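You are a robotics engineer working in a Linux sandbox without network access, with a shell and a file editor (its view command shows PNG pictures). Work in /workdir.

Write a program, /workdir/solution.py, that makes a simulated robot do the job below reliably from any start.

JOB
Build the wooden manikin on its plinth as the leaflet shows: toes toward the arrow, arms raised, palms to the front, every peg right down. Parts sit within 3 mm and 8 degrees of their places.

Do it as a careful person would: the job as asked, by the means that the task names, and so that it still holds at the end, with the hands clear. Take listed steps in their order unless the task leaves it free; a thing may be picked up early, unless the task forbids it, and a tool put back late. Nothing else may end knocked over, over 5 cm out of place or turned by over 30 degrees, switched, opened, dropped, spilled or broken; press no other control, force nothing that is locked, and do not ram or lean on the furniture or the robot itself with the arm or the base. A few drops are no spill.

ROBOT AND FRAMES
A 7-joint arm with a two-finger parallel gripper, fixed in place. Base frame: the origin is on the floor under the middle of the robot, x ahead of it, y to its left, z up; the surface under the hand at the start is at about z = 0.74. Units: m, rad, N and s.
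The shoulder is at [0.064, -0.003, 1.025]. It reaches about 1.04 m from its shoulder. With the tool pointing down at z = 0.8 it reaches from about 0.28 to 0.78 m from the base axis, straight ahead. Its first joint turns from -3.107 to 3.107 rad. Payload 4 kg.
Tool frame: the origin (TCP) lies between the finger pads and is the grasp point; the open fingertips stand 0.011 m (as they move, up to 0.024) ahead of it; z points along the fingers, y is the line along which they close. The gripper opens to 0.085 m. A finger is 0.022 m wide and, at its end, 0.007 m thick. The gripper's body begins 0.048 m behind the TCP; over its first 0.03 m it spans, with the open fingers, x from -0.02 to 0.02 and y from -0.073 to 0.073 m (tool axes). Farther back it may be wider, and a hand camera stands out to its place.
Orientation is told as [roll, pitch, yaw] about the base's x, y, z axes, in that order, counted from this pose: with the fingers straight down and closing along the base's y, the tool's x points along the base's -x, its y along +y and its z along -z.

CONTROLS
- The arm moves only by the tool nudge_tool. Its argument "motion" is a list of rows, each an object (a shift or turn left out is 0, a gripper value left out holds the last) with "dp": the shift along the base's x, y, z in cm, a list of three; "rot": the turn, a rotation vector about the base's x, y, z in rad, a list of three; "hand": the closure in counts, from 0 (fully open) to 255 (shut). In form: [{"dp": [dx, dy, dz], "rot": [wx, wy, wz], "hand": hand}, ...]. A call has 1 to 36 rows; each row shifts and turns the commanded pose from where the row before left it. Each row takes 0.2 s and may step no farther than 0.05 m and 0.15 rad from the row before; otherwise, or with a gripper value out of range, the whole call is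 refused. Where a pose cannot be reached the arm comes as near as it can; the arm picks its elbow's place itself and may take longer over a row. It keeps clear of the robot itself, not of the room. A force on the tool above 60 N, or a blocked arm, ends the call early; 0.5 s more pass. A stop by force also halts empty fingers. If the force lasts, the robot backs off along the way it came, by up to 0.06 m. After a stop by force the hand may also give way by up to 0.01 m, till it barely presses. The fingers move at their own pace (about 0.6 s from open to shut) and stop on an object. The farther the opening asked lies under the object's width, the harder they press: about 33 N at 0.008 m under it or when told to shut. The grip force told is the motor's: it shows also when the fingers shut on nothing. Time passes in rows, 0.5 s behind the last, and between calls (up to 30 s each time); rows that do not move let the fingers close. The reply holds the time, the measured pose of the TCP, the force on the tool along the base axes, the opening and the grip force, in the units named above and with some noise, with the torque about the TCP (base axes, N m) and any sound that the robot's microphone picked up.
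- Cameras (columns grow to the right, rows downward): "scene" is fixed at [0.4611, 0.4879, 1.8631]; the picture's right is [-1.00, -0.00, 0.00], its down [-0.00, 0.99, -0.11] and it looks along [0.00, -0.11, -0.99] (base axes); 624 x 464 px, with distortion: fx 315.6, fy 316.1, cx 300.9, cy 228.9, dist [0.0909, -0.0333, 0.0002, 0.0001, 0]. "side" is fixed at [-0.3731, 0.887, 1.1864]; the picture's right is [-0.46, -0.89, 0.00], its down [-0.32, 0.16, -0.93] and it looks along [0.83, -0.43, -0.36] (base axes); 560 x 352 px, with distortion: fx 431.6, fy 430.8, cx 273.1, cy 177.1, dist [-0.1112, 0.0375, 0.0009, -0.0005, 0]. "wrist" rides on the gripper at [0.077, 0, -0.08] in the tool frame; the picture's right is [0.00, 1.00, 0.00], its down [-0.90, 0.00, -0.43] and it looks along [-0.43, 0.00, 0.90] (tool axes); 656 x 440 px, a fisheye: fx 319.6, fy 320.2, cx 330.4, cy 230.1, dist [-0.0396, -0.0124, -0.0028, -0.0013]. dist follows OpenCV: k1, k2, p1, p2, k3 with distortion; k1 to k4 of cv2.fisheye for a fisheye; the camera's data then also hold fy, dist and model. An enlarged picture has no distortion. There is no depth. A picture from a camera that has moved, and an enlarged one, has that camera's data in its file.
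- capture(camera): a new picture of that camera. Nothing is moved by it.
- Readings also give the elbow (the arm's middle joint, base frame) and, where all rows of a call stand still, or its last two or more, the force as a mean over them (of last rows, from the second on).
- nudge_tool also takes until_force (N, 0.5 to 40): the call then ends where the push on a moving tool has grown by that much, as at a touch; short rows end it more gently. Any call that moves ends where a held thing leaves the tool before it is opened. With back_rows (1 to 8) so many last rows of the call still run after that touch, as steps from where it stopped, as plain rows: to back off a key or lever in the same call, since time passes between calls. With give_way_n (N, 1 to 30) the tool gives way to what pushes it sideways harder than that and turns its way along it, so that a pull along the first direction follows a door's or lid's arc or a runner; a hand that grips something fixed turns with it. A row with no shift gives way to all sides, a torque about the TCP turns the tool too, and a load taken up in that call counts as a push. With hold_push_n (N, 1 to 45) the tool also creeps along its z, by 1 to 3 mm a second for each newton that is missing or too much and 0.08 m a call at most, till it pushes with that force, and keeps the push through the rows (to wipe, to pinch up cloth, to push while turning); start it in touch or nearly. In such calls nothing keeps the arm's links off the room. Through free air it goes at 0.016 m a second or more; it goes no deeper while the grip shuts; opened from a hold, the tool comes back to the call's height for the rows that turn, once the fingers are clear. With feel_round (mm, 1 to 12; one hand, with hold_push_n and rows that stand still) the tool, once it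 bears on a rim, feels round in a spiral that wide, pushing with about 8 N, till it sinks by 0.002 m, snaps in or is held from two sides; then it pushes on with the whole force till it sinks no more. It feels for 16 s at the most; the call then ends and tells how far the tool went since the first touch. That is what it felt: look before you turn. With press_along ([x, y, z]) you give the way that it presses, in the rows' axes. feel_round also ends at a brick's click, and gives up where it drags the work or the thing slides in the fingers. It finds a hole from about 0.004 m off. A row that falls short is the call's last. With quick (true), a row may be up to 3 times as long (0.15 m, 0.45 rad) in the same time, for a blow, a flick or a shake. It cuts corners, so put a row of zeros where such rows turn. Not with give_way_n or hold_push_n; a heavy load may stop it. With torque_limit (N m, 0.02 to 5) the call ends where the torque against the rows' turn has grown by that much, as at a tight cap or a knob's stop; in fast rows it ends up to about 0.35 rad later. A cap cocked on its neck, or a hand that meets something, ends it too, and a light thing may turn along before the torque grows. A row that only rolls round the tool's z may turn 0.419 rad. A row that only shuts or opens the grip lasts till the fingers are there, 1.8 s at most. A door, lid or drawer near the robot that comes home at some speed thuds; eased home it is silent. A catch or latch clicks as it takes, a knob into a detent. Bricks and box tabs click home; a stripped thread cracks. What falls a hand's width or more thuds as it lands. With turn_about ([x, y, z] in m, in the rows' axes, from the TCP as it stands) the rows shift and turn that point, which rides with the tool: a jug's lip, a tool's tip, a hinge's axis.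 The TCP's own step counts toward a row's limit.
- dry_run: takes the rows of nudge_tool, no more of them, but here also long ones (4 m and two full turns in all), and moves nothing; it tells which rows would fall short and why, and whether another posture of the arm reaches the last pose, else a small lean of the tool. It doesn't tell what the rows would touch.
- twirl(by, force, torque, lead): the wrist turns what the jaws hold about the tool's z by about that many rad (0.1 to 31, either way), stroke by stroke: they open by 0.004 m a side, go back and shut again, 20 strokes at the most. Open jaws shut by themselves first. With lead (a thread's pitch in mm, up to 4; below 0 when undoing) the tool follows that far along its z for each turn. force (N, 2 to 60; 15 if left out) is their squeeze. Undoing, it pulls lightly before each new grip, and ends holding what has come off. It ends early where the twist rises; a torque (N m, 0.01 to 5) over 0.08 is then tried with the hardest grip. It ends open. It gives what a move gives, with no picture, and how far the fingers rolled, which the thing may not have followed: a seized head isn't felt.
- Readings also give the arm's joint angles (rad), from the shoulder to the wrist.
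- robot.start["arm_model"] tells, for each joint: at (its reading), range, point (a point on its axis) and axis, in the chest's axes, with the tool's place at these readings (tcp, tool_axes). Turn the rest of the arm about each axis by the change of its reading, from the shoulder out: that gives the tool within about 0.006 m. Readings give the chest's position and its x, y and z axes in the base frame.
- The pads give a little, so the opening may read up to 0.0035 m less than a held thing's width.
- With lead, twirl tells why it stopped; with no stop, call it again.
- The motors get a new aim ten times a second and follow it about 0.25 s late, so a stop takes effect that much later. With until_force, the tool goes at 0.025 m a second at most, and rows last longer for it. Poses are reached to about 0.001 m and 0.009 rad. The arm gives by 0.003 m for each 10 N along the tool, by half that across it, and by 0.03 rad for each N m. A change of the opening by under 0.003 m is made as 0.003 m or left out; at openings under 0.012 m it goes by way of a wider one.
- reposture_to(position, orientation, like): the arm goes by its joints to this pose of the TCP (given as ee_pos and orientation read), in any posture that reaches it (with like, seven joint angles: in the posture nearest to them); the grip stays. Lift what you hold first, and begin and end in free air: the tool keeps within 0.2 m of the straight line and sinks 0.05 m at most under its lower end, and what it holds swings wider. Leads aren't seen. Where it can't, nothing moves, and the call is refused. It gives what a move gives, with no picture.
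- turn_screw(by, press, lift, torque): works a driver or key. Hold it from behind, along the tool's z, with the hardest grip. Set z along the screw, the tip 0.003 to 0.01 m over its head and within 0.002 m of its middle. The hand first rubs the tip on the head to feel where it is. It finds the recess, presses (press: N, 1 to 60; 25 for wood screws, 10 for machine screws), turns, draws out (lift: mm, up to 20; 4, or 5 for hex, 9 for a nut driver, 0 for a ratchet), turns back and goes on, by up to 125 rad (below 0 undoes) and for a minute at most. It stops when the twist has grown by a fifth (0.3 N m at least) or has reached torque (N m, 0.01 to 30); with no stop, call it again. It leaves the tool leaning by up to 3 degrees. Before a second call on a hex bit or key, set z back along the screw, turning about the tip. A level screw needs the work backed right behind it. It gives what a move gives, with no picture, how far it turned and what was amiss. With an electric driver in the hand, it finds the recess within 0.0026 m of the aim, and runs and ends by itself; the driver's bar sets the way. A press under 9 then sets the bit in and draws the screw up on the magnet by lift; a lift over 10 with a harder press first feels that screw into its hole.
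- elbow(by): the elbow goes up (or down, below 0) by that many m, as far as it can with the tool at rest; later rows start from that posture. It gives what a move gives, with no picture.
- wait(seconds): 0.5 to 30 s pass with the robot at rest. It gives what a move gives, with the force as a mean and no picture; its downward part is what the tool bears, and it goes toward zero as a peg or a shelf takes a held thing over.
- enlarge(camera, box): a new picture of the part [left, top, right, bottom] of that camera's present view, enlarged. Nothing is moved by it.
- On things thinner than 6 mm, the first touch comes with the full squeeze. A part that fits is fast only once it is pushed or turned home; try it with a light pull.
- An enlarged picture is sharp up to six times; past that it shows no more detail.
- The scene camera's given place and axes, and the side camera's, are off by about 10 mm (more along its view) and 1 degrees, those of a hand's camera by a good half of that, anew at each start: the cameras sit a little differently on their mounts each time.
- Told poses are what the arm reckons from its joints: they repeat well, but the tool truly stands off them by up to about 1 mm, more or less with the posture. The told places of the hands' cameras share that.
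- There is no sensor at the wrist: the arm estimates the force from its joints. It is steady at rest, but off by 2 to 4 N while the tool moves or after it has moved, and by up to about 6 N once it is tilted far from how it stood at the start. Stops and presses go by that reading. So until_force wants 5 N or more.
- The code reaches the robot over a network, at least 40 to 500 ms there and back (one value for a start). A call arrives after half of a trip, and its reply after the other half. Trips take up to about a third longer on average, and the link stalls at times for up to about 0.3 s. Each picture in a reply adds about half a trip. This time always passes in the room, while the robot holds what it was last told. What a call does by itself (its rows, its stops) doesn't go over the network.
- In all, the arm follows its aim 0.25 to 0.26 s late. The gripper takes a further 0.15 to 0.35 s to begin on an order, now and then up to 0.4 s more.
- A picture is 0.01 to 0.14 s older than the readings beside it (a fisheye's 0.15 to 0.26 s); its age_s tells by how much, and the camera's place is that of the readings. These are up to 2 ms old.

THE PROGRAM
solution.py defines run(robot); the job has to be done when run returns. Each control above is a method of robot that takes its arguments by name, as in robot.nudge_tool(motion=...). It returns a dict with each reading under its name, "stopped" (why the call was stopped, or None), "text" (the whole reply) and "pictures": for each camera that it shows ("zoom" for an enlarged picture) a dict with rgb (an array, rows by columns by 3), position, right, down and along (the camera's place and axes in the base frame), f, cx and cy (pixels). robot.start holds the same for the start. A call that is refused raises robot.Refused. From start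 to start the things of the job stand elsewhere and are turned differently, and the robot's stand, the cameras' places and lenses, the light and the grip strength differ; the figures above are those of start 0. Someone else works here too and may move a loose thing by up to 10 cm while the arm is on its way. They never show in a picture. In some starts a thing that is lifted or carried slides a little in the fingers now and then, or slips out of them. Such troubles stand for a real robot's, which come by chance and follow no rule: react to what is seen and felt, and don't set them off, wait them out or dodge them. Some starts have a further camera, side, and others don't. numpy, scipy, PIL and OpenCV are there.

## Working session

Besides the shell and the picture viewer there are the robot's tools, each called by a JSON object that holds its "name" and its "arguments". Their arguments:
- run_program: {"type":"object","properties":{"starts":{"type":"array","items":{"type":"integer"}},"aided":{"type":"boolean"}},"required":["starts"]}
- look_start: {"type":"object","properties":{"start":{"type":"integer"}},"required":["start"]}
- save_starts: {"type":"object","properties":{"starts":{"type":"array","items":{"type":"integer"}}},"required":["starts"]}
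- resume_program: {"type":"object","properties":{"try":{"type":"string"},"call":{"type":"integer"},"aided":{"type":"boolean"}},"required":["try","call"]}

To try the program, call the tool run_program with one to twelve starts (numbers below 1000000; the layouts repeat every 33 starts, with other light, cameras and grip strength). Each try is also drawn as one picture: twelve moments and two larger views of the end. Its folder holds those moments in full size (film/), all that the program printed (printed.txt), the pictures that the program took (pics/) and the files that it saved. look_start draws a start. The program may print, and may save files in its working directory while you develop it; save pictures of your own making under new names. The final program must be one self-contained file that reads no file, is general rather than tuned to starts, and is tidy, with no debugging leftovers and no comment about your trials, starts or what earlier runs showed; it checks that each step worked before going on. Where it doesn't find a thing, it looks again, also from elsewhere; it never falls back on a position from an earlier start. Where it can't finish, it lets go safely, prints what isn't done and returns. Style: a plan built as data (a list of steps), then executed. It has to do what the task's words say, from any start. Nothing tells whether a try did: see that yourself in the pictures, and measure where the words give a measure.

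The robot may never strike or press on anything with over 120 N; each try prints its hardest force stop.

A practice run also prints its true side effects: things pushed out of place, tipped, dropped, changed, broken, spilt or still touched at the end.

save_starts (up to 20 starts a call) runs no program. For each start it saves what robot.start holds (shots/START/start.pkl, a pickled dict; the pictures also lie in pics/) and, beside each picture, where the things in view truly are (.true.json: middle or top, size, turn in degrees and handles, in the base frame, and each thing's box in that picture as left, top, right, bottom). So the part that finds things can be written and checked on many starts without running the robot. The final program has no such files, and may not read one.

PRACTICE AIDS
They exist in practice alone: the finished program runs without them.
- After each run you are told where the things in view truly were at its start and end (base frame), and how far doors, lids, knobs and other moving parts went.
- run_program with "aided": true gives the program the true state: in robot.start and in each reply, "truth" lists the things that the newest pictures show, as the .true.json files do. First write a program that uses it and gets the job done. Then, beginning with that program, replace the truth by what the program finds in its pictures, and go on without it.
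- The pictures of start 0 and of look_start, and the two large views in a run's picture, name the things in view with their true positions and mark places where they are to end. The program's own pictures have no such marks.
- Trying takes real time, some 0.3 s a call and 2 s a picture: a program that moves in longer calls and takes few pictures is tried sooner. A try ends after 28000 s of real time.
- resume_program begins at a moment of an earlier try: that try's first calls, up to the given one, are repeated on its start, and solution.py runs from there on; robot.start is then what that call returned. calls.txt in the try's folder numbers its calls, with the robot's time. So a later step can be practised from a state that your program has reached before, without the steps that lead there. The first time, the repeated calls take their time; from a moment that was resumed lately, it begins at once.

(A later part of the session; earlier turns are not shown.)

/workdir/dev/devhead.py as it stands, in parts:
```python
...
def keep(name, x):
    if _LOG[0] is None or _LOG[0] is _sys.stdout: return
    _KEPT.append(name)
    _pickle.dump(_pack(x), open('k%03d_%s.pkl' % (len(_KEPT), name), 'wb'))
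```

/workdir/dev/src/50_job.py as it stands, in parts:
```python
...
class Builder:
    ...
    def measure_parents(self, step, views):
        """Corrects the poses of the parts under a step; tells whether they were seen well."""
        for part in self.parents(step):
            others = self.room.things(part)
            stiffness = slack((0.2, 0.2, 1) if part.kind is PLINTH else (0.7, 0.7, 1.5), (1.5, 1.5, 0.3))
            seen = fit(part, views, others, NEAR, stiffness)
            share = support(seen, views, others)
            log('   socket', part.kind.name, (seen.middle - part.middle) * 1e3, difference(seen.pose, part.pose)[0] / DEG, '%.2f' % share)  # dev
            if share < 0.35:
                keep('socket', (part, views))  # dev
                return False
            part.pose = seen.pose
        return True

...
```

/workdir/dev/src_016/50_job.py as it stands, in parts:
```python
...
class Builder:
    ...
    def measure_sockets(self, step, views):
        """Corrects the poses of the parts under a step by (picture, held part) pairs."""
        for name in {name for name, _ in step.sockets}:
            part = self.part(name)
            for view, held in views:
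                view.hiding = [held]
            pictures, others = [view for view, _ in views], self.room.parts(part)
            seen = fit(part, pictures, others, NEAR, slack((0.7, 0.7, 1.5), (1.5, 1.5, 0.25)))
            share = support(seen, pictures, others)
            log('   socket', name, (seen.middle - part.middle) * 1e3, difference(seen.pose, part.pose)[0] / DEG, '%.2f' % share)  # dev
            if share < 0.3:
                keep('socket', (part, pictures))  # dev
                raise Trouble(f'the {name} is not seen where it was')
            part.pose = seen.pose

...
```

```bash
cd /workdir && cat dev/src/30_arm.py
```

```text
# ---------------------------------------------------------------- the arm

def about(axis, angles):
    return Rotation.from_rotvec(np.outer(angles, axis)).as_matrix()


class Linkage:
    """The arm with its elbow straight above the line from shoulder to wrist, for planning."""

    FLIP = np.diag([-1.0, -1.0, 1.0])
    LOW = np.array([-1.7, -0.18, 0.3, -2.1, 0.3, -2.88])
    HIGH = np.array([1.62, 1.6, 2.42, 2.1, 1.97, 2.88])

    def __init__(self, start):
        model = start['arm_model']
        joints = np.array(model['point'])
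        self.shoulder = np.array(start['chest position']) + (joints[0, 0], joints[0, 1], joints[1, 2])
        self.upper, self.fore = np.linalg.norm(joints[[3, 5]] - joints[[1, 3]], axis=1)
        self.hand = np.linalg.norm(model['tcp'] - joints[5])

    def solve(self, poses):
        """Six joint angles for each tool pose, and by how much they keep off their limits."""
        T = np.reshape(poses, (-1, 4, 4))
        d = T[:, :3, 3] - self.hand * T[:, :3, 2] - self.shoulder
        reach, a, b = np.linalg.norm(d, axis=1), self.upper, self.fore
        swing = np.arctan2(d[:, 1], d[:, 0])
        bend = np.arccos(np.clip((reach ** 2 - a * a - b * b) / (2 * a * b), -1, 1))
        lean = np.arccos(d[:, 2] / reach) - np.arctan2(b * np.sin(bend), a + b * np.cos(bend))
        M = (about(Z, swing) @ about(Y, lean + bend)).transpose(0, 2, 1) @ T[:, :3, :3] @ self.FLIP
        q = np.c_[swing, lean, bend, -np.arctan2(M[:, 1, 2], M[:, 0, 2]),
                  np.arccos(np.clip(M[:, 2, 2], -1, 1)), -np.arctan2(M[:, 2, 1], -M[:, 2, 0])]
        return q, np.minimum(q - self.LOW, self.HIGH - q).min(1)

    def place(self, angles):
        """Tool poses, elbows and wrists for rows of joint angles."""
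        q = np.atleast_2d(angles)
        upper = about(Z, q[:, 0]) @ about(Y, q[:, 1])
        fore = upper @ about(Y, q[:, 2])
        T = np.tile(np.eye(4), (len(q), 1, 1))
        T[:, :3, :3] = fore @ about(Z, -q[:, 3]) @ about(Y, q[:, 4]) @ about(Z, -q[:, 5]) @ self.FLIP
        elbow = self.shoulder + self.upper * upper[:, :, 2]
        wrist = elbow + self.fore * fore[:, :, 2]
        T[:, :3, 3] = wrist + self.hand * T[:, :3, 2]
        return T, elbow, wrist


class Room:
    """What is known to stand where."""

    def __init__(self, linkage):
        self.linkage = linkage
        self.table = TABLE
        self.unknown_height = 0.25      # things that are not found yet stand no higher
        self.edges = np.zeros((0, 3))   # the lines that bound the table's top
        self.leaflet = None
        self.trays = []
        self.plinth = None
        self.loose = []
        self.built = {}
        self.chance = np.random.default_rng(0)
        self.lost = []                  # parts that went missing, where they were last

    def parts(self):
        return [*self.loose, *self.built.values()]

    def things(self, without=None):
        return [thing for thing in (self.plinth, *self.trays, *self.parts()) if thing and thing is not without]

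    def lose(self, part):
        """Notes that a part is no longer where it was thought to be."""
        self.loose = [other for other in self.loose if other is not part]
        self.built = {name: other for name, other in self.built.items() if other is not part}
        self.lost.append(part)

    def after(self, name, part, goal):
        """The room as it would be with a loose part built in."""
        room = copy.copy(self)
        room.loose = [other for other in self.loose if other is not part]
        room.built = {**self.built, name: Part(part.kind, goal)}
        return room

    def inside(self, points):
        """How far points lie within the table's edges."""
        return -(points[..., :2] @ self.edges[:, :2].T + self.edges[:, 2]).max(-1, initial=-1)

    def backed(self, eye, points):
        """Which points are seen against the table's top, and not against the floor or the leaflet."""
        landing = eye + (points - eye) * (eye[2] - TABLE) / (eye[2] - points[..., 2:])
        backed = self.inside(landing) > 12 * MM
        if self.leaflet is not None:
            backed &= ~crosses(faces(self.leaflet), eye, landing.reshape(-1, 3)).reshape(backed.shape)
        return backed

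    def mark_wood(self, view):
        """Sharpens a picture's map of wood by what is known to lie behind each pixel."""
        rays = view.rays(4)
        ends = (view.eye + rays * (TABLE - view.eye[2]) / np.minimum(rays[..., 2:], -0.01)).reshape(-1, 3)
        bare, plinth = self.backed(view.eye, ends), np.zeros(len(ends), bool)
        for stand in filter(None, (*self.trays, self.plinth)):
            planes = stand.kind.faces[0] @ inverse(stand.pose)
            bare &= ~crosses(planes - (0, 0, 0, 2 * MM), view.eye, ends)
            if stand is self.plinth:
                plinth = crosses(planes - (0, 0, 0, 1.5 * MM), view.eye, ends)
        view.wood = wood_map(view.rgb, *(cv2.resize(mask.reshape(rays.shape[:2]).astype(np.float32), view.size) > 0.5
                                         for mask in (bare, plinth)))

    def cloud(self, site=None, without=None):
        """Points on all that is in the hand's way; they lie closer together near a site."""
        points = [turned([(z, 0.07) for z in np.arange(0.7, 1.12, 0.03)]) + (*self.linkage.shoulder[:2], 0)]
        if self.leaflet is not None:
            points.append(skin(self.leaflet, 0.015))
        for thing in self.things(without):
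            points.append(apply(thing.pose, thing.kind.sparse_skin))
            if site is not None:
                points.append(thing.skin[np.linalg.norm(thing.skin - site, axis=1) < 0.075])
        points = np.vstack(points)
        return points[points[:, 2] > self.table + 2 * MM]

    def forearm_gap(self, tool, cloud):
        high = cloud[cloud[:, 2] > TABLE + 0.12]
        high = high[np.hypot(high[:, 0], high[:, 1]) > 0.17]
        _, (elbow,), (wrist,) = self.linkage.place(self.linkage.solve(tool)[0])
        share = np.clip((high - wrist) @ (elbow - wrist) / self.linkage.fore ** 2, 0, 1)
        return np.linalg.norm(high - wrist - np.outer(share, elbow - wrist), axis=1).min(initial=1) - 0.07

    def gap(self, tool, shape, cloud):
        """How far the hand and the forearm keep off the table and a cloud of points."""
        return min(shape.lowest(tool) - self.table - self.unknown_height, shape.gap(apply(inverse(tool), cloud)),
                   self.forearm_gap(tool, cloud))


def line_between(A, B, step, turn_step=0.1):
    """Poses on the straight way from A to B, without A."""
    spin, shift = difference(B, A)
    n = int(max(np.linalg.norm(shift) / step, np.linalg.norm(spin) / turn_step)) + 1
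    return [pose(turn(spin * k / n) @ A[:3, :3], A[:3, 3] + shift * k / n) for k in range(1, n + 1)]


def row(shift=(0, 0, 0), spin=(0, 0, 0)):
    return {'dp': [100 * float(d) for d in shift], 'rot': [float(w) for w in spin]}


class Arm:
    SHIFT_STEP, TURN_STEP = 1 * MM, 0.5 * DEG   # the least that it moves along and about a base axis

    def __init__(self, robot, room):
        self.robot, self.room, self.linkage = robot, room, room.linkage
        self.held = None                        # the part in the fingers, in the tool's frame
        self.errors = np.zeros(11)
        self.deadline = np.inf
        self.note(robot.start)

    def note(self, reply):
        self.reply = reply
        self.posture = Posture(reply, self.robot.start['arm_model'])
        self.opening = reply['opening']
        self.force = np.array(reply['wrist_force'])  # dev
        if self.held and self.opening < 3 * MM:
            lost, self.held = self.load, None
            self.room.lose(lost)
            raise Trouble(f'the {lost.kind.name} slipped out of the fingers')
        return reply.get('stopped')

    @property
    def tool(self):
        return self.posture.tool(self.errors)

    @property
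    def load(self):
        """The part in the fingers, in the base frame."""
        return Part(self.held.kind, self.tool @ self.held.pose)

    def shape(self):
        return Shape(self.opening, self.held)

    def angles(self):
        """The present posture in the linkage's terms."""
        q = self.linkage.solve(self.tool)[0][0]
        roll = self.reply['joint angles'][6]
        q[5] = roll + wrapped(q[5] - roll)
        return q

    def nudge(self, rows, **options):
        """Runs some rows; tells why it stopped, if it did."""
        for i in range(0, len(rows), 36):
            try:
                stopped = self.note(self.robot.nudge_tool(motion=rows[i:i + 36], **options))
            except self.robot.Refused as refusal:
                raise Trouble(f'a move was refused: {refusal}') from refusal
            if stopped:
                log('      stopped:', stopped[:90] if 'as was asked' not in stopped else 'touch', self.force)  # dev
                return stopped
        return None

    def follow(self, poses, **options):
        poses = [T for A, B in zip([self.tool, *poses], poses) for T in line_between(A, B, 0.049, 0.148)]
        return self.nudge([row(*difference(B, A)[::-1]) for A, B in zip([self.tool, *poses], poses)], **options)

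    def straight(self, goal, step=0.025, **options):
        return self.follow(line_between(self.tool, goal, step), **options)

    def slide(self, shift, step=0.025, **options):
        """Shifts by whole steps, which the arm follows more exactly than other ways."""
        shift = np.round(np.asarray(shift) / self.SHIFT_STEP) * self.SHIFT_STEP
        n = int(np.ceil(np.linalg.norm(shift) / step))
        return self.nudge([row(shift / n)] * n, **options) if n else None

    def trim(self, goal, point):
        """Moves by whole steps so that a point that rides with the tool nears its place; tells whether it had to."""
        spin, shift = difference(goal, self.tool)[0], apply(goal, point) - apply(self.tool, point)
        spins = (np.round(spin / self.TURN_STEP) + list(itertools.product((-1, 0, 1), (-1, 0, 1), (0,)))) * self.TURN_STEP
        wanted = shift - np.cross(spins, self.tool[:3, :3] @ point)
        shifts = np.round(wanted / self.SHIFT_STEP) * self.SHIFT_STEP
        weight = (1, 1, 0.2, 0.025, 0.025, 0.025)
        misses = np.linalg.norm(np.c_[wanted - shifts, spin - spins] * weight, axis=1)
        k = misses.argmin()
        if np.linalg.norm(np.r_[shift, spin] * weight) < misses[k] + 0.15 * MM:
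            return False
        n = int(max(np.linalg.norm(shifts[k]) / 0.005, np.linalg.norm(spins[k]) / 0.03)) + 1
        self.nudge([row(shifts[k] / n, spins[k] / n)] * n, until_force=10)
        return True

    def settle(self, goal, point):
        for _ in range(3):
            if not self.trim(goal, point):
                break

    def ways(self, goal, detour):
        """Joint angles along many ways to a goal. They pass over or beside both ends; half of them keep low for long."""
        chance, count = np.random.default_rng(detour), 300
        spread = np.linspace(0, 1, count)[:, None] ** 0.7 * (0.13, 0.13, 0.16)
        first, last = np.array([[self.tool] * count, [goal] * count])
        for stops in (first, last):
            shifts = chance.normal(0, spread) * chance.uniform(0, 1.3, (count, 1))
            stops[:, :3, 3] += np.c_[shifts[:, :2], np.abs(shifts[:, 2])]
        low = np.where((first > last)[:, 2:3, 3:], first, last)
        low[:, 2, 3] = np.minimum(first, last)[:, 2, 3]
        stops = np.stack([self.linkage.solve(T)[0] for T in (first, low, last)], 1)
        stops[::2, 1] = stops[::2, ::2].mean(1)
        start, end = self.angles(), self.linkage.solve(goal)[0][0]
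        stops = np.clip(stops + chance.normal(0, 0.1 * detour, stops.shape),
                        np.minimum(self.linkage.LOW, start), np.maximum(self.linkage.HIGH, start))
        stops = np.hstack([np.tile(start, (count, 1, 1)), stops, np.tile(end, (count, 1, 1))])
        shares = [np.interp(np.linspace(-0.6, 4.6, 66), range(5), one) for one in np.eye(5)]
        return ndimage.gaussian_filter1d(shares, 1.8, mode='nearest').T @ stops

    def route(self, goal, detour=0):
        """Tool poses, a row apart, on a short way to the goal that keeps clear of the room; each detour gives another.

        A part is carried low, and well within the table's edges.
        """
        if self.linkage.solve(goal)[1][0] < -0.03:
            raise Trouble('a pose is out of reach')
        ways = self.ways(goal, detour)
        poses = self.linkage.place(ways.reshape(-1, 6))[0].reshape(*ways.shape[:2], 4, 4)
        moves, places = np.diff(poses, axis=1, prepend=poses[:, :1]), poses[..., :3, 3]
        rows = np.maximum(np.linalg.norm(moves[..., :3, 3], axis=2) / 0.04,
                          np.linalg.norm(moves[..., :3, :3], axis=(2, 3)) / 0.17)
        height = places[..., 2] - TABLE
        risk = height / 0.08 + 8 * np.maximum(1 - self.room.inside(places) / (0.08 + height / 2), 0)
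        shape, cloud = self.shape(), self.room.cloud()
        ends = [min(self.room.gap(T, shape, cloud), 0.03) for T in (self.tool, goal)]
        best = (-np.inf, None)
        for k in np.argsort((rows * (1 + risk * bool(self.held))).sum(1)):
            run = np.cumsum(rows[k])
            marks = np.linspace(0, run[-1], int(run[-1] * 2) + 2)
            marks = marks[np.argsort(np.arange(len(marks)) * 0.382 % 1)]
            worst = np.inf
            for mark, T in zip(marks, self.along(ways[k], run, marks)):
                wanted = min(0.03, ends[0] + 0.004 * mark, ends[1] + 0.004 * (run[-1] - mark))
                worst = min(worst, self.room.gap(T, shape, cloud) - wanted)
                if worst <= best[0]:
                    break
            else:
                count = int(run[-1]) + 2
                eased = np.interp(np.arange(1, count + 2), (0, 2, count, count + 2), (0, 1, count - 1, count))
                best = (worst, [*self.along(ways[k], run, eased * run[-1] / count), goal])
                if worst > -0.002:
                    break
        if best[0] < -0.02:
            raise Trouble('there is no clear way')
        return best[1]

    def along(self, way, run, marks):
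        """The tool's poses at some marks on a way, given how far each of the way's points lies along it."""
        return self.linkage.place(np.transpose([np.interp(marks, run, angles) for angles in way.T]))[0]

    def raise_elbow(self):
        """Brings the elbow back over the line from shoulder to wrist, with the tool at rest."""
        like = np.insert(self.angles(), 2, 0.0).tolist()
        try:
            self.note(self.robot.reposture_to(position=self.reply['ee_pos'], orientation=self.reply['orientation'], like=like))
        except self.robot.Refused:
            log('      reposture refused', like, self.reply['joint angles'])  # dev
            pass

    def travel(self, goal):
        if self.reply['t'] > self.deadline:
            raise TimeUp('the time is up')
        for detour in range(4):
            if self.follow(self.route(goal, detour)):
                raise Trouble('the arm was stopped on its way')
            spin, shift = difference(goal, self.tool)
            there = np.linalg.norm(shift) < 0.01 and np.linalg.norm(spin) < 0.05
            if not there: log('      short', shift * 1e3, spin, self.reply['joint angles'], self.linkage.solve(goal)[0], self.reply['text'][-200:])  # dev
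            if abs(self.reply['joint angles'][2]) > 0.2 or not there:
                self.raise_elbow()
            if there:
                return
        raise Trouble('the arm fell short')

    def open_to(self, width):
        self.nudge([{'hand': int(round(255 * np.clip(1 - width / FULL_OPENING, 0, 1)))}])

    def rest(self, seconds=0.5):
        self.note(self.robot.wait(seconds=seconds))


class Eyes:
    """The hand camera."""

    def __init__(self, robot, arm):
        self.robot, self.arm, self.room = robot, arm, arm.room
        self.lens = robot.start['pictures']['wrist']
        self.size = np.array(self.lens['rgb'].shape[1::-1])
        self.mount = inverse(arm.posture.told) @ told_pose(self.lens)

    def view(self, picture):
        """A new picture as a view. Its place also tells the tool's, more steadily than the readings do."""
        self.arm.posture.told = told_pose(picture) @ inverse(self.mount)
        view = View(picture, self.arm.posture, self.arm.errors)
        self.room.mark_wood(view)
        return view

    def wide(self):
        self.arm.rest()
        return self.view(self.robot.capture(camera='wrist')['pictures']['wrist'])

    def close_up(self, point, size, rested=False):
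        """An enlarged picture of what lies within a size around a point."""
        if not rested:
            self.arm.rest()
        local = apply(inverse(self.arm.posture.camera(self.arm.errors, self.mount)), point)
        half = np.clip(size / 2 / np.linalg.norm(local) * self.lens['f'], 55, self.size[1] / 2)
        middle = np.clip(project(self.lens, local), half, self.size - half)
        reply = self.robot.enlarge(camera='wrist', box=[int(v) for v in (*(middle - half), *(middle + half))])
        return self.view(reply['pictures']['zoom'])

    def aimed(self, eye, target, up, above=0.0):
        """The tool pose that has the camera at a place and a target so far above the picture's middle."""
        along = unit(target - eye)
        right = unit(np.cross(along, up))
        return pose(np.c_[right, np.cross(along, right), along] @ turn(-X * above), eye) @ inverse(self.mount)

    def look_around(self, point, size, count, earlier=(), best_slant=0.5, distances=(0.24,), rolls=(None,)):
        """Pictures of a point from several sides; enlarged ones if a size is given."""
        views, cloud = [], self.room.cloud()
        others = cloud[np.linalg.norm((cloud - point)[:, :2], axis=1) > 0.04]
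        for k in range(count):
            distance, wanted_roll = distances[k % len(distances)], rolls[k % len(rolls)]
            choices = np.array(list(itertools.product((0.2, 0.5, 0.75, 1.0), np.arange(12) * np.pi / 6,
                                                      np.arange(-3, 4) * 0.6, (distance, distance + 0.08))))
            slant, side, roll, far = choices.T
            rays = np.c_[np.sin(slant) * np.cos(side), np.sin(slant) * np.sin(side), np.cos(slant)]
            tools = np.array([self.aimed(point + ray * d, point, turn(Z * (heading(point) + r)) @ X, 12 * DEG)
                              for ray, r, d in zip(rays, roll, far)])
            angles, margins = self.arm.linkage.solve(tools)
            costs = 0.15 * np.abs(angles - self.arm.angles()).max(1) + np.abs(slant - best_slant) + 4 * far
            if wanted_roll is not None:
                costs += 0.6 * np.abs(roll - wanted_roll)
            for view in (*earlier, *views):
                costs += 1.5 * np.maximum(0.8 - np.arccos(np.clip(rays @ unit(view.eye - point), -1, 1)), 0)
            hidden = [(np.linalg.norm(np.cross(others - point, ray), axis=1)[(others - point) @ ray > 0] < 0.02).any()
                      for ray in rays[::14]]
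            costs += np.repeat(hidden, 14)
            shape = self.arm.shape()
            for j in np.argsort(costs):
                if margins[j] > 0.05 and self.room.gap(tools[j], shape, cloud) > 0.025:
                    self.arm.travel(tools[j])
                    views.append(self.close_up(point, size) if size else self.wide())
                    break
        if not views:
            raise Trouble('a place cannot be looked at')
        return views
```

```bash
cd /workdir && sed -n 195,245p tmp/m2.txt | cut -c1-160
```

```text
 513    down to 0.0 [0 0 6]
 514       seek [ 0. -0.  0.] [0. 0. 0.] 0.83
 514       seek [-0.06 -0.02 -0.04] [ 0.   -0.16  0.07] 0.83
 514       seek [-0.13 -0.01 -0.28] [ 0.07 -0.63  0.05] 0.84
 514    slid? 0.8 mm, 0.83 -> 0.84
 514    miss [-0.18 -0.2   0.01]
 514    MOCK seated thigh [-0.34 -0.13 -0.01]
 525    socket shin [-0.03  0.01  0.03] [ 0.09  0.06 -0.03] 0.38
 525    SITS left thigh [ 0.03  0.09 -0.02] [-0.   -0.01 -0.52] 0.73
 525 == hips cost 0.08 final w 36.0 tilts 15 15 tcp [-2.88  0.   18.75]
 530    at pick [-0.03 -0.02  0.09] [-0.01 -0.05  0.02] 0.97
 535    open 6.7 [-0.14  0.29 -0.31]
 535    MOCK gripped hips 0.4
 537    closed 36.1 for 36.0 [0 0 0] 33.0
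 546       seek [-0. -0. -0.] [0. 0. 0.] 0.99
 546       seek [-0.02 -0.1   0.04] [-0.    0.1   0.08] 1.01
 546       seek [-0.02 -0.1   0.04] [-0.    0.1   0.08] 1.01
 546    socket thigh [0.   0.28 0.03] [ 0.54  0.08 -0.07] 0.51
 546    socket thigh [-0.04  0.07  0.  ] [0.04 0.02 0.02] 0.34
Trouble: the place of the hips is not seen where it was
 546 TROUBLE the place of the hips is not seen where it was
 548       seek [-0.  0.  0.] [0. 0. 0.] 1.04
 548       seek [-0.    0.01 -0.04] [-0.   -0.13 -0.09] 1.04
 548       seek [-0.01  0.01 -0.04] [-0.   -0.13 -0.1 ] 1.04
 552       seek [-0. -0. -0.] [0. 0. 0.] 1.11
 552       seek [ 0.02 -0.    0.04] [ 0.    0.15 -0.  ] 1.11
 552       seek [ 0.02 -0.    0.05] [ 0.01  0.16 -0.  ] 1.11
 558       stopped: force [0 0 5]
 558    MOCK put hips 0.0 0
 575    spot [554.89  15.54] hips [554.89  15.59 769.2 ] 0.98
 575         lead inf tilt 0
 582    plinth [-0.03  0.   -0.03] 0.81
 593    socket shin [-0.06  0.06 -0.05] [-0.05  0.11  0.04] 0.49
 593    SITS left thigh [ 0.03 -0.04  0.01] [-0.    0.02 -0.02] 0.82
 600    socket shin [ 0.04 -0.09 -0.02] [0.02 0.14 0.03] 0.50
 600    SITS right thigh [-0.07  0.03  0.06] [ 0.02  0.06 -0.32] 0.85
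 600 == hips cost 0.06 final w 36.0 tilts 15 15 tcp [ 2.88  0.   18.75]
 607    at pick [0.01 0.03 0.09] [-0.01 -0.03  0.07] 0.97
 610    open 6.7 [-0.11  0.15 -0.23]
 610    MOCK gripped hips -0.1
 612    closed 36.1 for 36.0 [0 0 0] 33.0
 621       seek [ 0.  0. -0.] [0. 0. 0.] 1.03
 621       seek [-0.   -0.01  0.02] [-0.01  0.07  0.08] 1.03
 621       seek [-0.   -0.01  0.02] [-0.02  0.08  0.09] 1.03
 621    socket thigh [ 0.15 -0.   -0.  ] [ 0.05 -0.12 -0.02] 0.35
Trouble: the place of the hips is not seen where it was
 621 TROUBLE the place of the hips is not seen where it was
 623       seek [0. 0. 0.] [0. 0. 0.] 1.06
 623       seek [-0.    0.   -0.02] [-0.01 -0.03  0.01] 1.06
 623       seek [-0.    0.   -0.02] [-0.01 -0.03  0.01] 1.06
 627       seek [-0. -0.  0.] [0. 0. 0.] 1.11
```

```bash
cd /workdir && for k in plinth foot shin thigh hips chest "upper arm" forearm; do echo -n "$k: "; grep -h "socket $k " runs/01[5-8]_*/log.txt | awk '{print $NF}' | sort -n | awk '{a[NR]=$1} END {print NR, a[1], a[2], a[3], a[int(NR*0.05)+1], a[int(NR*0.25)], a[int(NR/2)]}'; done; cp -r dev/src dev/src_024
```

```text
plinth: 102 0.36 0.58 0.59 0.68 0.81 0.89
foot: 65 0.69 0.77 0.78 0.78 0.86 0.91
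shin: 65 0.58 0.58 0.59 0.59 0.73 0.82
thigh: 58 0.51 0.62 0.62 0.62 0.75 0.80
hips: 33 0.51 0.59 0.67 0.59 0.74 0.79
chest: 142 0.12 0.14 0.16 0.70 0.77 0.82
upper arm: 56 0.56 0.61 0.64 0.64 0.79 0.85
forearm: 63 0.51 0.60 0.70 0.72 0.76 0.81
```

```bash
cd /workdir && cat dev/src/35_finding.py
```

```text
# ---------------------------------------------------------------- finding things

def plane_grid(middle, half, cell, z):
    """Points on a level square or rectangle, as rows by columns; x grows along a row."""
    xs, ys = (c + np.arange(-round(h / cell), round(h / cell) + 1) * cell for c, h in zip(middle, np.broadcast_to(half, 2)))
    return np.dstack([*np.meshgrid(xs, ys), np.full((len(ys), len(xs)), z)])


def disc(radius):
    return cv2.getStructuringElement(cv2.MORPH_ELLIPSE, (2 * radius + 1,) * 2)


def outer_rectangle(points):
    """The corners of the least rectangle around some points, seen from above; what juts out narrowly is left out."""
    points = points[:, :2].astype(np.float32)
    if len(points) < 100:
        raise Trouble('the table is not in sight')
    for side in unit(np.diff(cv2.boxPoints(cv2.minAreaRect(points))[:3], axis=0)):
        strips = (points @ side / 0.01 - (points @ side).min() / 0.01).astype(int)
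        counts = np.bincount(strips)
        points = points[counts[strips] > 0.2 * np.median(counts[strips])]
    return cv2.boxPoints(cv2.minAreaRect(points)).astype(float)


def table_outline(picture):
    """The corners of the table's top, from a fixed camera's picture."""
    grid = plane_grid((0.3, 0), 1.3, 0.01, TABLE)
    at = project(picture, apply(inverse(told_pose(picture)), grid))
    bare = sample(table_map(cv2.GaussianBlur(picture['rgb'], (0, 0), 1)), at) > 0.5
    bare = cv2.morphologyEx(bare.astype(np.uint8), cv2.MORPH_OPEN, disc(2))
    labels = ndimage.label(cv2.dilate(bare, disc(8)))[0] * bare
    return outer_rectangle(grid[labels == 1 + np.bincount(labels.ravel(), minlength=2)[1:].argmax()])


class Survey:
    """What wide pictures from several places agree on, over a grid along the table's sides."""

    CELL = 3 * MM

    def __init__(self, room, corners, views):
        across, along = sorted(corners[1:3] - corners[:2], key=np.linalg.norm)
        middle = corners.mean(0)
        self.frame = flat_pose(*middle, 0, heading(across * np.sign(across @ middle)))
        self.grid = apply(self.frame, plane_grid((0, 0), np.linalg.norm([across, along], axis=1) / 2 + 0.04, self.CELL, TABLE))
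        self.room, self.views = room, views
        self.top = room.inside(self.grid) > 0

    def looks(self, points, maps, backed=False):
        """What each view's map shows at some points; nan where it tells nothing."""
        found = []
        for view, image in zip(self.views, maps):
            values = sample(np.where(view.unknown(self.room.parts()), np.nan, image), view.pixels(points), np.nan)
            told = np.linalg.norm(points - view.eye, axis=-1) < 0.75
            if backed:
                told[told] = self.room.backed(view.eye, points[told])
            found.append(np.where(told, values, np.nan))
        return np.array(found)

    def covered(self, height=0.0):
        """For each cell, 0 if a view sees the bare table through it at a height, 1 if none does, else nan."""
        return 1 - np.fmax.reduce(self.looks(self.grid + Z * height, [table_map(view.rgb) for view in self.views]))

    def table(self):
        """The corners of the table's top."""
        found = cv2.morphologyEx((self.covered() < 0.5).astype(np.uint8), cv2.MORPH_OPEN, disc(4))
        return outer_rectangle(self.grid[found > 0])

    def rectangle(self, filled, size, angles, open_back=False):
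        """The pose of the rectangle that is best filled and has an empty border, and how well."""
        best = (-np.inf, None)
        inner = np.round(np.array(size) / self.CELL / 2).astype(int) * 2 + 1
        stencil = np.full(inner[::-1] + 10, -1.0, np.float32)
        stencil[5:-5, 5:-5] = 1
        if open_back:
            stencil[:, -5:] = 0
        stencil = np.where(stencil > 0, 1 / (stencil > 0).sum(), stencil / (stencil < 0).sum())
        reach = int(np.hypot(*stencil.shape) / 2) + 1
        for angle in angles:
            warp = cv2.getRotationMatrix2D((stencil.shape[1] // 2, stencil.shape[0] // 2), -angle / DEG, 1)
            warp[:, 2] += reach - np.array(stencil.shape[::-1]) // 2
            scores = cv2.filter2D(filled.astype(np.float32), -1, cv2.warpAffine(stencil, warp, (2 * reach + 1,) * 2),
                                  borderType=cv2.BORDER_CONSTANT)
            cell = np.unravel_index(scores.argmax(), scores.shape)
            if scores[cell] > best[0]:
                best = (scores[cell], flat_pose(*self.grid[cell][:2], TABLE, heading(self.frame[:3, 0]) + angle))
        return best[::-1]

    def plinth(self):
        wood = self.looks(self.grid + Z * PLINTH_HEIGHT, [wood_map(view.rgb) for view in self.views])
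        filled = np.nansum(wood, 0) / np.maximum(np.isfinite(wood).sum(0), 2) * self.top
        place, score = self.rectangle(filled, np.ptp(PLINTH.corners, axis=0)[:2], np.arange(0, 180, 4) * DEG)
        if score < 0.45:
            raise Trouble('the plinth is not in sight')
        return Part(PLINTH, shifted(place, Z * PLINTH_HEIGHT))

    def leaflet(self):
        """The corners of the leaflet's stand, which is the one wide thing on the table."""
        filled = np.nan_to_num(self.covered(), nan=0.3) * self.top
        found = [self.rectangle(filled * (apply(inverse(self.frame), self.grid)[..., 0] * np.cos(way) > -0.05),
                                (0.15, 0.43), way + np.arange(-30, 31, 1.5) * DEG, True) for way in (0, np.pi)]
        place, score = max(found, key=lambda f: f[1])
        log('leaflet', [round(float(f[1]), 2) for f in found], place[:2, 3], heading(place[:3, 0]) / DEG)  # dev
        return apply(place @ flat_pose(-0.075, 0, 0), LEAFLET) if score > 0.35 else None

    def under(self, solids):
        """The cells under some convex solids, given by their corners."""
        mask = np.zeros(self.top.shape, np.uint8)
        for corners in solids:
            cells = apply(inverse(self.frame), corners)[:, :2] / self.CELL + np.array(mask.shape[::-1]) // 2
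            cv2.fillConvexPoly(mask, cv2.convexHull(np.round(cells).astype(np.int32)), 1)
        return mask > 0

    def trays(self):
        """The trays; where the pictures tell nothing, they stay as they were known."""
        room, trays = self.room, []
        filled = self.covered(TRAY_HEIGHT - 2 * MM)
        filled = np.where(np.isnan(filled), self.under(tray.pieces[0] for tray in room.trays), filled) * self.top
        filled[self.under(solid for solid in (room.plinth.pieces[0], room.leaflet) if solid is not None)] = 0
        while len(trays) < len(TRAYS):
            kinds = [kind for kind in TRAYS if all(tray.kind is not kind for tray in trays)]
            found = [self.rectangle(filled, np.ptp(kind.corners, axis=0)[:2], np.arange(0, 180, 2) * DEG) for kind in kinds]
            kind, (place, score) = max(zip(kinds, found), key=lambda f: f[1][1])
            if score < 0.4:
                break
            tray = Part(kind, shifted(place, Z * (room.table - TABLE + TRAY_HEIGHT)))
            trays.append(fit(tray, self.views, room.parts(), (2,) * 6, slack((0.01, 0.01, 3), (5, 5, 0.01))))
            log('  ', kind.name, '%.2f' % score, trays[-1].middle * 1e3, (trays[-1].middle - tray.middle) * 1e3)  # dev
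            filled[self.under(tray.pieces)] = 0
        return trays

    def wood(self, points=None):
        """Of some points, else of all over the table, those where unknown wood seems to be, and how sure each is."""
        if points is None:
            points = np.vstack([self.grid[self.top] + Z * height for height in np.arange(4, 60, 6) * MM])
        wood = np.minimum(1.2 * self.looks(points, [view.wood for view in self.views], True), 1)
        agreed = np.nansum(wood, 0) / np.maximum(np.isfinite(wood).sum(0) + 0.4, 2.4)
        return points[agreed > 0.5], agreed[agreed > 0.5] ** 4

    def glare(self, spots):
        """For some places, whether all that looks like wood around them is merely burnt out, as in a patch of sun."""
        around = plane_grid((0, 0), 0.018, self.CELL, -0.01).reshape(-1, 3)
        warm = self.looks(np.array(spots)[:, None] + around, [warm_map(view.rgb) for view in self.views])
        return np.nansum(warm, (0, 2)) < 0.01 * np.isfinite(warm).sum((0, 2))


def heaps(points, shares, known, tried):
    """The middles and weights of the heaps of wood that neither a known part nor a tried place accounts for."""
    free = np.ones(len(points), bool)
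    for part in known:
        free &= cKDTree(part.skin).query(points, distance_upper_bound=0.01)[0] > 0.007
    for spot in tried:
        free &= np.linalg.norm((points - spot)[:, :2], axis=1) > 0.024
    points, shares, found = points[free], shares[free], []
    while len(points) and len(found) < 30:
        tree = cKDTree(points[:, :2])
        seeds = thinned(points[:, :2], 0.008)
        weight = [shares[near].sum() for near in tree.query_ball_point(seeds, 0.018)]
        if max(weight) < 2:
            break
        middle = seeds[np.argmax(weight)]
        for _ in range(3):
            near = tree.query_ball_point(middle, 0.025)
            middle = np.average(points[near, :2], 0, shares[near])
        found.append((np.r_[middle, TABLE + 0.024], max(weight)))
        far = np.linalg.norm(points[:, :2] - middle, axis=1) > 0.03
        points, shares = points[far], shares[far]
    return found


def likely_poses(kind, every_way):
    ups = [Z] + [up for up in kind.lies if up[2] < 0.999]
    if every_way:
        ups = [turn(Z * b) @ turn(Y * a) @ Z for a in np.arange(22, 170, 22) * DEG
               for b in np.arange(0, 2 * np.pi / kind.ways ** (2 if kind.ways == 4 else 1), 0.42 / np.sin(a))]
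    for up in ups:
        span = 2 * np.pi / (kind.ways ** (4 if kind.ways == 4 else 1) if abs(up[2]) > 0.999 else 1)
        yield [(up, yaw) for yaw in np.arange(0, span, 15 * DEG)]


def identify(spot, views, room, kinds, every_way):
    """The part near a spot that best accounts for the wood in some pictures, and its support."""
    cell, z, size, play = 1.5 * MM, TABLE + 0.02, 56, 20
    grid, known = plane_grid(spot[:2], (size + play) * cell, cell, z), room.things()
    evidence = [sample(np.where(view.unknown(room.parts()), 0, 2 * view.wood - 1).astype(np.float32), view.pixels(grid))
                for view in views]
    evidence = [np.where(room.backed(view.eye, grid), wood, np.minimum(wood, 0)) for view, wood in zip(views, evidence)]
    slants = [(spot - view.eye)[:2] / (view.eye[2] - z) / cell for view in views]

    def scores(part):
        maps = []
        for view, wood in zip(views, evidence):
            shade = np.zeros((2 * size + 1,) * 2, np.uint8)
            for piece in part.pieces:
                flat = view.eye[:2] + (piece - view.eye)[:, :2] * (z - view.eye[2]) / (piece[:, 2:] - view.eye[2])
                cv2.fillConvexPoly(shade, cv2.convexHull((((flat - spot[:2]) / cell + size) * 8).astype(np.int32)), 1, shift=3)
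            x, y, w, h = cv2.boundingRect(shade)
            maps.append(cv2.matchTemplate(wood[y:y + h + 2 * play, x:x + w + 2 * play],
                                          shade[y:y + h, x:x + w].astype(np.float32), cv2.TM_CCORR)
                        if w else np.zeros((2 * play + 1,) * 2))
        return maps

    guesses = []
    for kind in kinds:
        for family in likely_poses(kind, every_way):
            found = []
            for up, yaw in family:
                part = Part(kind, kind.resting(up, yaw, *spot[:2]))
                maps = scores(part)
                for rise in (0, 6.5 * MM, TRAY_HEIGHT):
                    total = sum(np.roll(m, -np.round(slant * rise)[::-1].astype(int), (0, 1)) for m, slant in zip(maps, slants))
                    row, column = np.unravel_index(total.argmax(), total.shape)
                    found.append((total.max(), yaw, shifted(part.pose, ((column - play) * cell, (row - play) * cell, rise))))
            first = max(found, key=lambda f: f[0])
            other = max(found, key=lambda f: f[0] - 1e6 * (abs(wrapped(f[1] - first[1])) < 1.0))
            lowest = max(found[::3], key=lambda f: f[0])
            guesses += [(f[0], Part(kind, f[2])) for f in {id(f): f for f in (first, other, lowest)}.values()]
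    guesses.sort(key=lambda guess: -guess[0])
    best = (0, None, 0)
    for score, guess in guesses[:16]:
        if score < max(0.6 * guesses[0][0], 40):
            break
        part = fit(guess, views, known, WIDE[2:], slack(30, 20))
        share = support(part, views, known)
        merit = sum(m[play, play] for m in scores(part)) * share ** 2
        if merit > best[0] and abs(part.skin[:, 2].min() - TABLE - 0.012) < 0.018:
            best = (merit, part, share)
    return best[1:]


def arrow_forward(plinth, views):
    """The plinth turned so that its arrow lies where the pictures show something white."""
    patch = ARROW.mean(0) + (ARROW - ARROW.mean(0)) * 0.4

    def whiteness(T):
        spot, beside = (apply(T, patch + X * x) for x in (0, 0.03))
        return np.median([np.log((sample(view.rgb, view.pixels(spot))[..., 2].mean() + 10)
                                 / (sample(view.rgb, view.pixels(beside))[..., 2].mean() + 10)) for view in views])

    log('arrow', whiteness(plinth.pose), whiteness(plinth.pose @ flat_pose(0, 0, 0, np.pi)))  # dev
    return Part(PLINTH, max(plinth.pose, plinth.pose @ flat_pose(0, 0, 0, np.pi), key=whiteness))


class Finder:
    """Fills the room's picture of what stands where, and mends it when things have moved."""

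    SURE = 0.6

    def __init__(self, robot, eyes, wanted):
        self.eyes, self.arm, self.room, self.wanted = eyes, eyes.arm, eyes.room, wanted
        self.corners = table_outline(robot.start['pictures']['scene'])
        self.sightings = []
        self.surveys = 0

    def missing(self):
        """How many parts of each kind there are whose places are not known."""
        return Counter(self.wanted) - Counter(part.kind for part in (*self.room.parts(), self.arm.held) if part)

    def wide_views(self):
        """Pictures from two arcs over the table, each time from somewhat other places."""
        across = min(self.corners[1:3] - self.corners[:2], key=np.linalg.norm)
        ahead = heading(across * np.sign(across @ self.corners.mean(0)))
        ends = np.clip(ahead + np.array((0.95, -0.95)) + (0, 0.2, -0.2)[self.surveys % 3], -1.4, 1.4)
        bearings = np.linspace(*sorted(ends, key=lambda end: abs(end - heading(self.arm.tool[:3, 3]))), 9)
        stations = [(0.6, bearing, 0.05) for bearing in bearings[::2]] + [(0.46, bearing, -0.1) for bearing in bearings[-2::-2]]
        self.surveys += 1
        views, cloud = [], self.room.cloud()
        for radius, bearing, lean in stations:
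            out = turn(Z * bearing) @ X
            for height in (1.17, 1.23, 1.29):
                eye = out * radius + Z * height
                tool = self.eyes.aimed(eye, eye - Z + out * lean, out)
                if self.arm.linkage.solve(tool)[1][0] > 0 and self.room.gap(tool, self.arm.shape(), cloud) > 0.02:
                    self.arm.travel(tool)
                    views.append(self.eyes.wide())
                    break
        return views

    def find_plinth(self, survey):
        """Finds the plinth, and on it how the camera sits."""
        self.room.plinth, plinth = None, survey.plinth()
        views = self.eyes.look_around(plinth.middle, 0.23, 7, distances=(0.36, 0.2), rolls=(0, 1.5, 1.5, 0, -1.5, -1.5, 0))
        errors = calibrate([(plinth, views)], self.arm.errors, np.repeat((20, 14, 9, 6, 3, 2, 2, 1.5, 1, 0.6), 2))
        keep('plinth', (plinth.pose, views))  # dev
        log('plinth', plinth.pose[:3, 3] * 1e3, 'support %.2f' % support(plinth, views), errors * 1e3)  # dev
        if support(plinth, views) < 0.35:
            raise Trouble('the plinth is not where it seemed to be')
        self.arm.errors = errors
        self.room.plinth = arrow_forward(plinth, views)
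        self.room.table = plinth.pose[2, 3] - PLINTH_HEIGHT
        self.sightings = [(self.room.plinth, views)]

    def map_table(self, views):
        """Finds the table's edges and the leaflet."""
        for view in views:
            view.correct(self.arm.errors)
        self.room.edges = ConvexHull(Survey(self.room, self.corners, views).table()).equations
        survey = Survey(self.room, self.corners, views)
        self.room.leaflet = survey.leaflet()
        self.room.unknown_height = 0.09
        return survey

    def examine(self, spot):
        """Looks closely at a place, and notes the missing part that is there, if one is."""
        views = self.eyes.look_around(spot, 0.14, 3)
        for again in (False, True):
            part, share = identify(spot, views, self.room, self.missing(), False)
            if part and share < 0.72:
                part, share = max((part, share), identify(part.middle, views, self.room, self.missing(), True), key=lambda f: f[1])
            if part and 0.3 < share < self.SURE:
                share = max(share, lenient_support(part, views, self.room.things()) - 0.12)
            log('   spot', spot[:2] * 1e3, *((part.kind.name, part.middle * 1e3, '%.2f' % share) if part else ()))  # dev
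            if not part or share < 0.3 or (share > self.SURE and np.linalg.norm((part.middle - spot)[:2]) < 0.03) or again:
                break
            spot = part.middle
            views += self.eyes.look_around(spot, 0.14, 2, views)
        if not part or share < (self.SURE if len(views) <= 3 else 0.5):
            keep('miss', (spot, views))  # dev
            return None
        others = self.room.things()
        for _ in range(3):
            part, lead = squared(fit(part, views, others, FINE), views, others)
            if lead > 3.5:
                break
            views += self.eyes.look_around(part.pose[:3, 3], 0.09, 2, views, 0.95, (0.2,))
        log('        lead %.1f' % lead, 'tilt %.0f' % (np.arccos(part.pose[2, 2]) / DEG))  # dev
        self.room.loose.append(part)
        if self.sightings:
            self.sightings.append((part, views))
            self.arm.errors = calibrate(self.sightings, self.arm.errors, (2, 1.5, 1, 0.6))
        return part

    def search(self, survey, near=None, in_glare=True):
        """Finds the trays in a survey, and looks at its heaps of wood until no part is missing.

        It begins near a place, else near the hand; the heaps that may be mere glare come last, if at all.
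        """
        self.room.trays = survey.trays()
        for view in survey.views:
            self.room.mark_wood(view)
        points, tried = None, []
        while self.missing() and len(tried) < 10:
            points, shares = survey.wood(points)
            found = heaps(points, shares, self.room.parts(), tried)
            if not found:
                break
            plinth = PLINTH.faces[0] @ inverse(shifted(self.room.plinth.pose, Z * 0.014))
            spots, weights = map(np.array, zip(*found))
            doubts = 12 / weights + 0.3 * (beyond(plinth, spots) < 5 * MM) + 2 * survey.glare(spots)
            if doubts.min() > 2 and not in_glare:
                break
            spot = spots[np.argmin(np.linalg.norm(spots - (self.arm.tool[:3, 3] if near is None else near), axis=1) + doubts)]
            log('  heap', *[(int(w), round(d, 1)) for s, w, d in zip(spots, weights, doubts.tolist()) if (s == spot).all()])  # dev
            if not self.examine(spot):
                tried.append(spot)

    def explore(self):
        """Finds the table, the plinth, the trays and all parts."""
        for _ in range(3):
            try:
                views = self.wide_views()
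                keep('wide', (self.corners, views))  # dev
                if not self.room.plinth:
                    self.find_plinth(self.map_table(views))
                self.search(self.map_table(views))
            except Trouble as trouble:
                print('While looking around,', trouble)
                log('explore trouble', trouble)  # dev
            if not self.missing():
                break
        if not self.room.plinth:
            raise Trouble('the plinth was not found')
        self.arm.errors = calibrate(self.sightings, self.arm.errors, (1.5, 1, 0.6, 0.6, 0.5))
        self.room.table = self.room.plinth.pose[2, 3] - PLINTH_HEIGHT
        keep('sight', self.sightings)  # dev
        self.sightings = None
        self.room.unknown_height = 0.0

    def find_again(self, kind, place):
        """Looks for a missing part: first under a place and around it, then over the whole table."""
        near, count = np.r_[place[:2], TABLE + 0.024], self.missing()[kind]
        if count:
            self.examine(near)
        for k in range(4):
            if self.missing()[kind] < max(count, 1):
                return
            views = self.wide_views() if k % 2 else self.eyes.look_around(near, None, 4 + k, distances=(0.31,))
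            keep('again', (self.corners, views))  # dev
            self.search(Survey(self.room, self.corners, views), near, k % 2)

    def follow_plinth(self):
        """Tells whether the plinth has been moved; if so, the figure has gone with it."""
        room, before = self.room, self.room.plinth
        level = slack((0.2, 0.2, 5), (10, 10, 0.2))
        views = self.eyes.look_around(before.middle, 0.23, 2, distances=(0.3,))
        seen = fit(before, views, room.things(before), (2, 2, 2, 1.5, 1, 0.6), level)
        log('   plinth', (seen.middle - before.middle) * 1e3, '%.2f' % support(seen, views, room.things(before)))  # dev
        if support(seen, views, room.things(before)) < 0.35:
            room.unknown_height = max(part.skin[:, 2].max() for part in (before, *room.built.values())) - room.table
            try:
                room.plinth = None
                seen = Survey(room, self.corners, self.wide_views()).plinth()
                views = self.eyes.look_around(seen.middle, 0.26, 3, distances=(max(0.3, room.unknown_height + 0.17),))
                seen = fit(Part(PLINTH, shifted(seen.pose, Z * (room.table - TABLE))), views, (), WIDE, level)
            finally:
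                room.plinth, room.unknown_height = before, 0.0
            if support(seen, views) < 0.3:
                raise Trouble('the plinth is not to be found')
            seen = arrow_forward(seen, views)
        motion = seen.pose @ inverse(before.pose)
        for part in (before, *room.built.values()):
            part.pose = motion @ part.pose
        return np.linalg.norm(apply(motion, seen.middle) - seen.middle) > 3 * MM
```

```bash
cd /workdir && python3 - <<'E'
p='dev/src/50_job.py'
s=open(p).read()
s=s.replace("""            if share < 0.35:
                keep('socket'""","""            if share < 0.3:
                keep('socket'""")
open(p,'w').write(s)
E
rm -rf dev/src_024; cp -r dev/src dev/src_024; cat dev/src/*.py dev/devhead.py > solution.py
```

```text
(no output)
```

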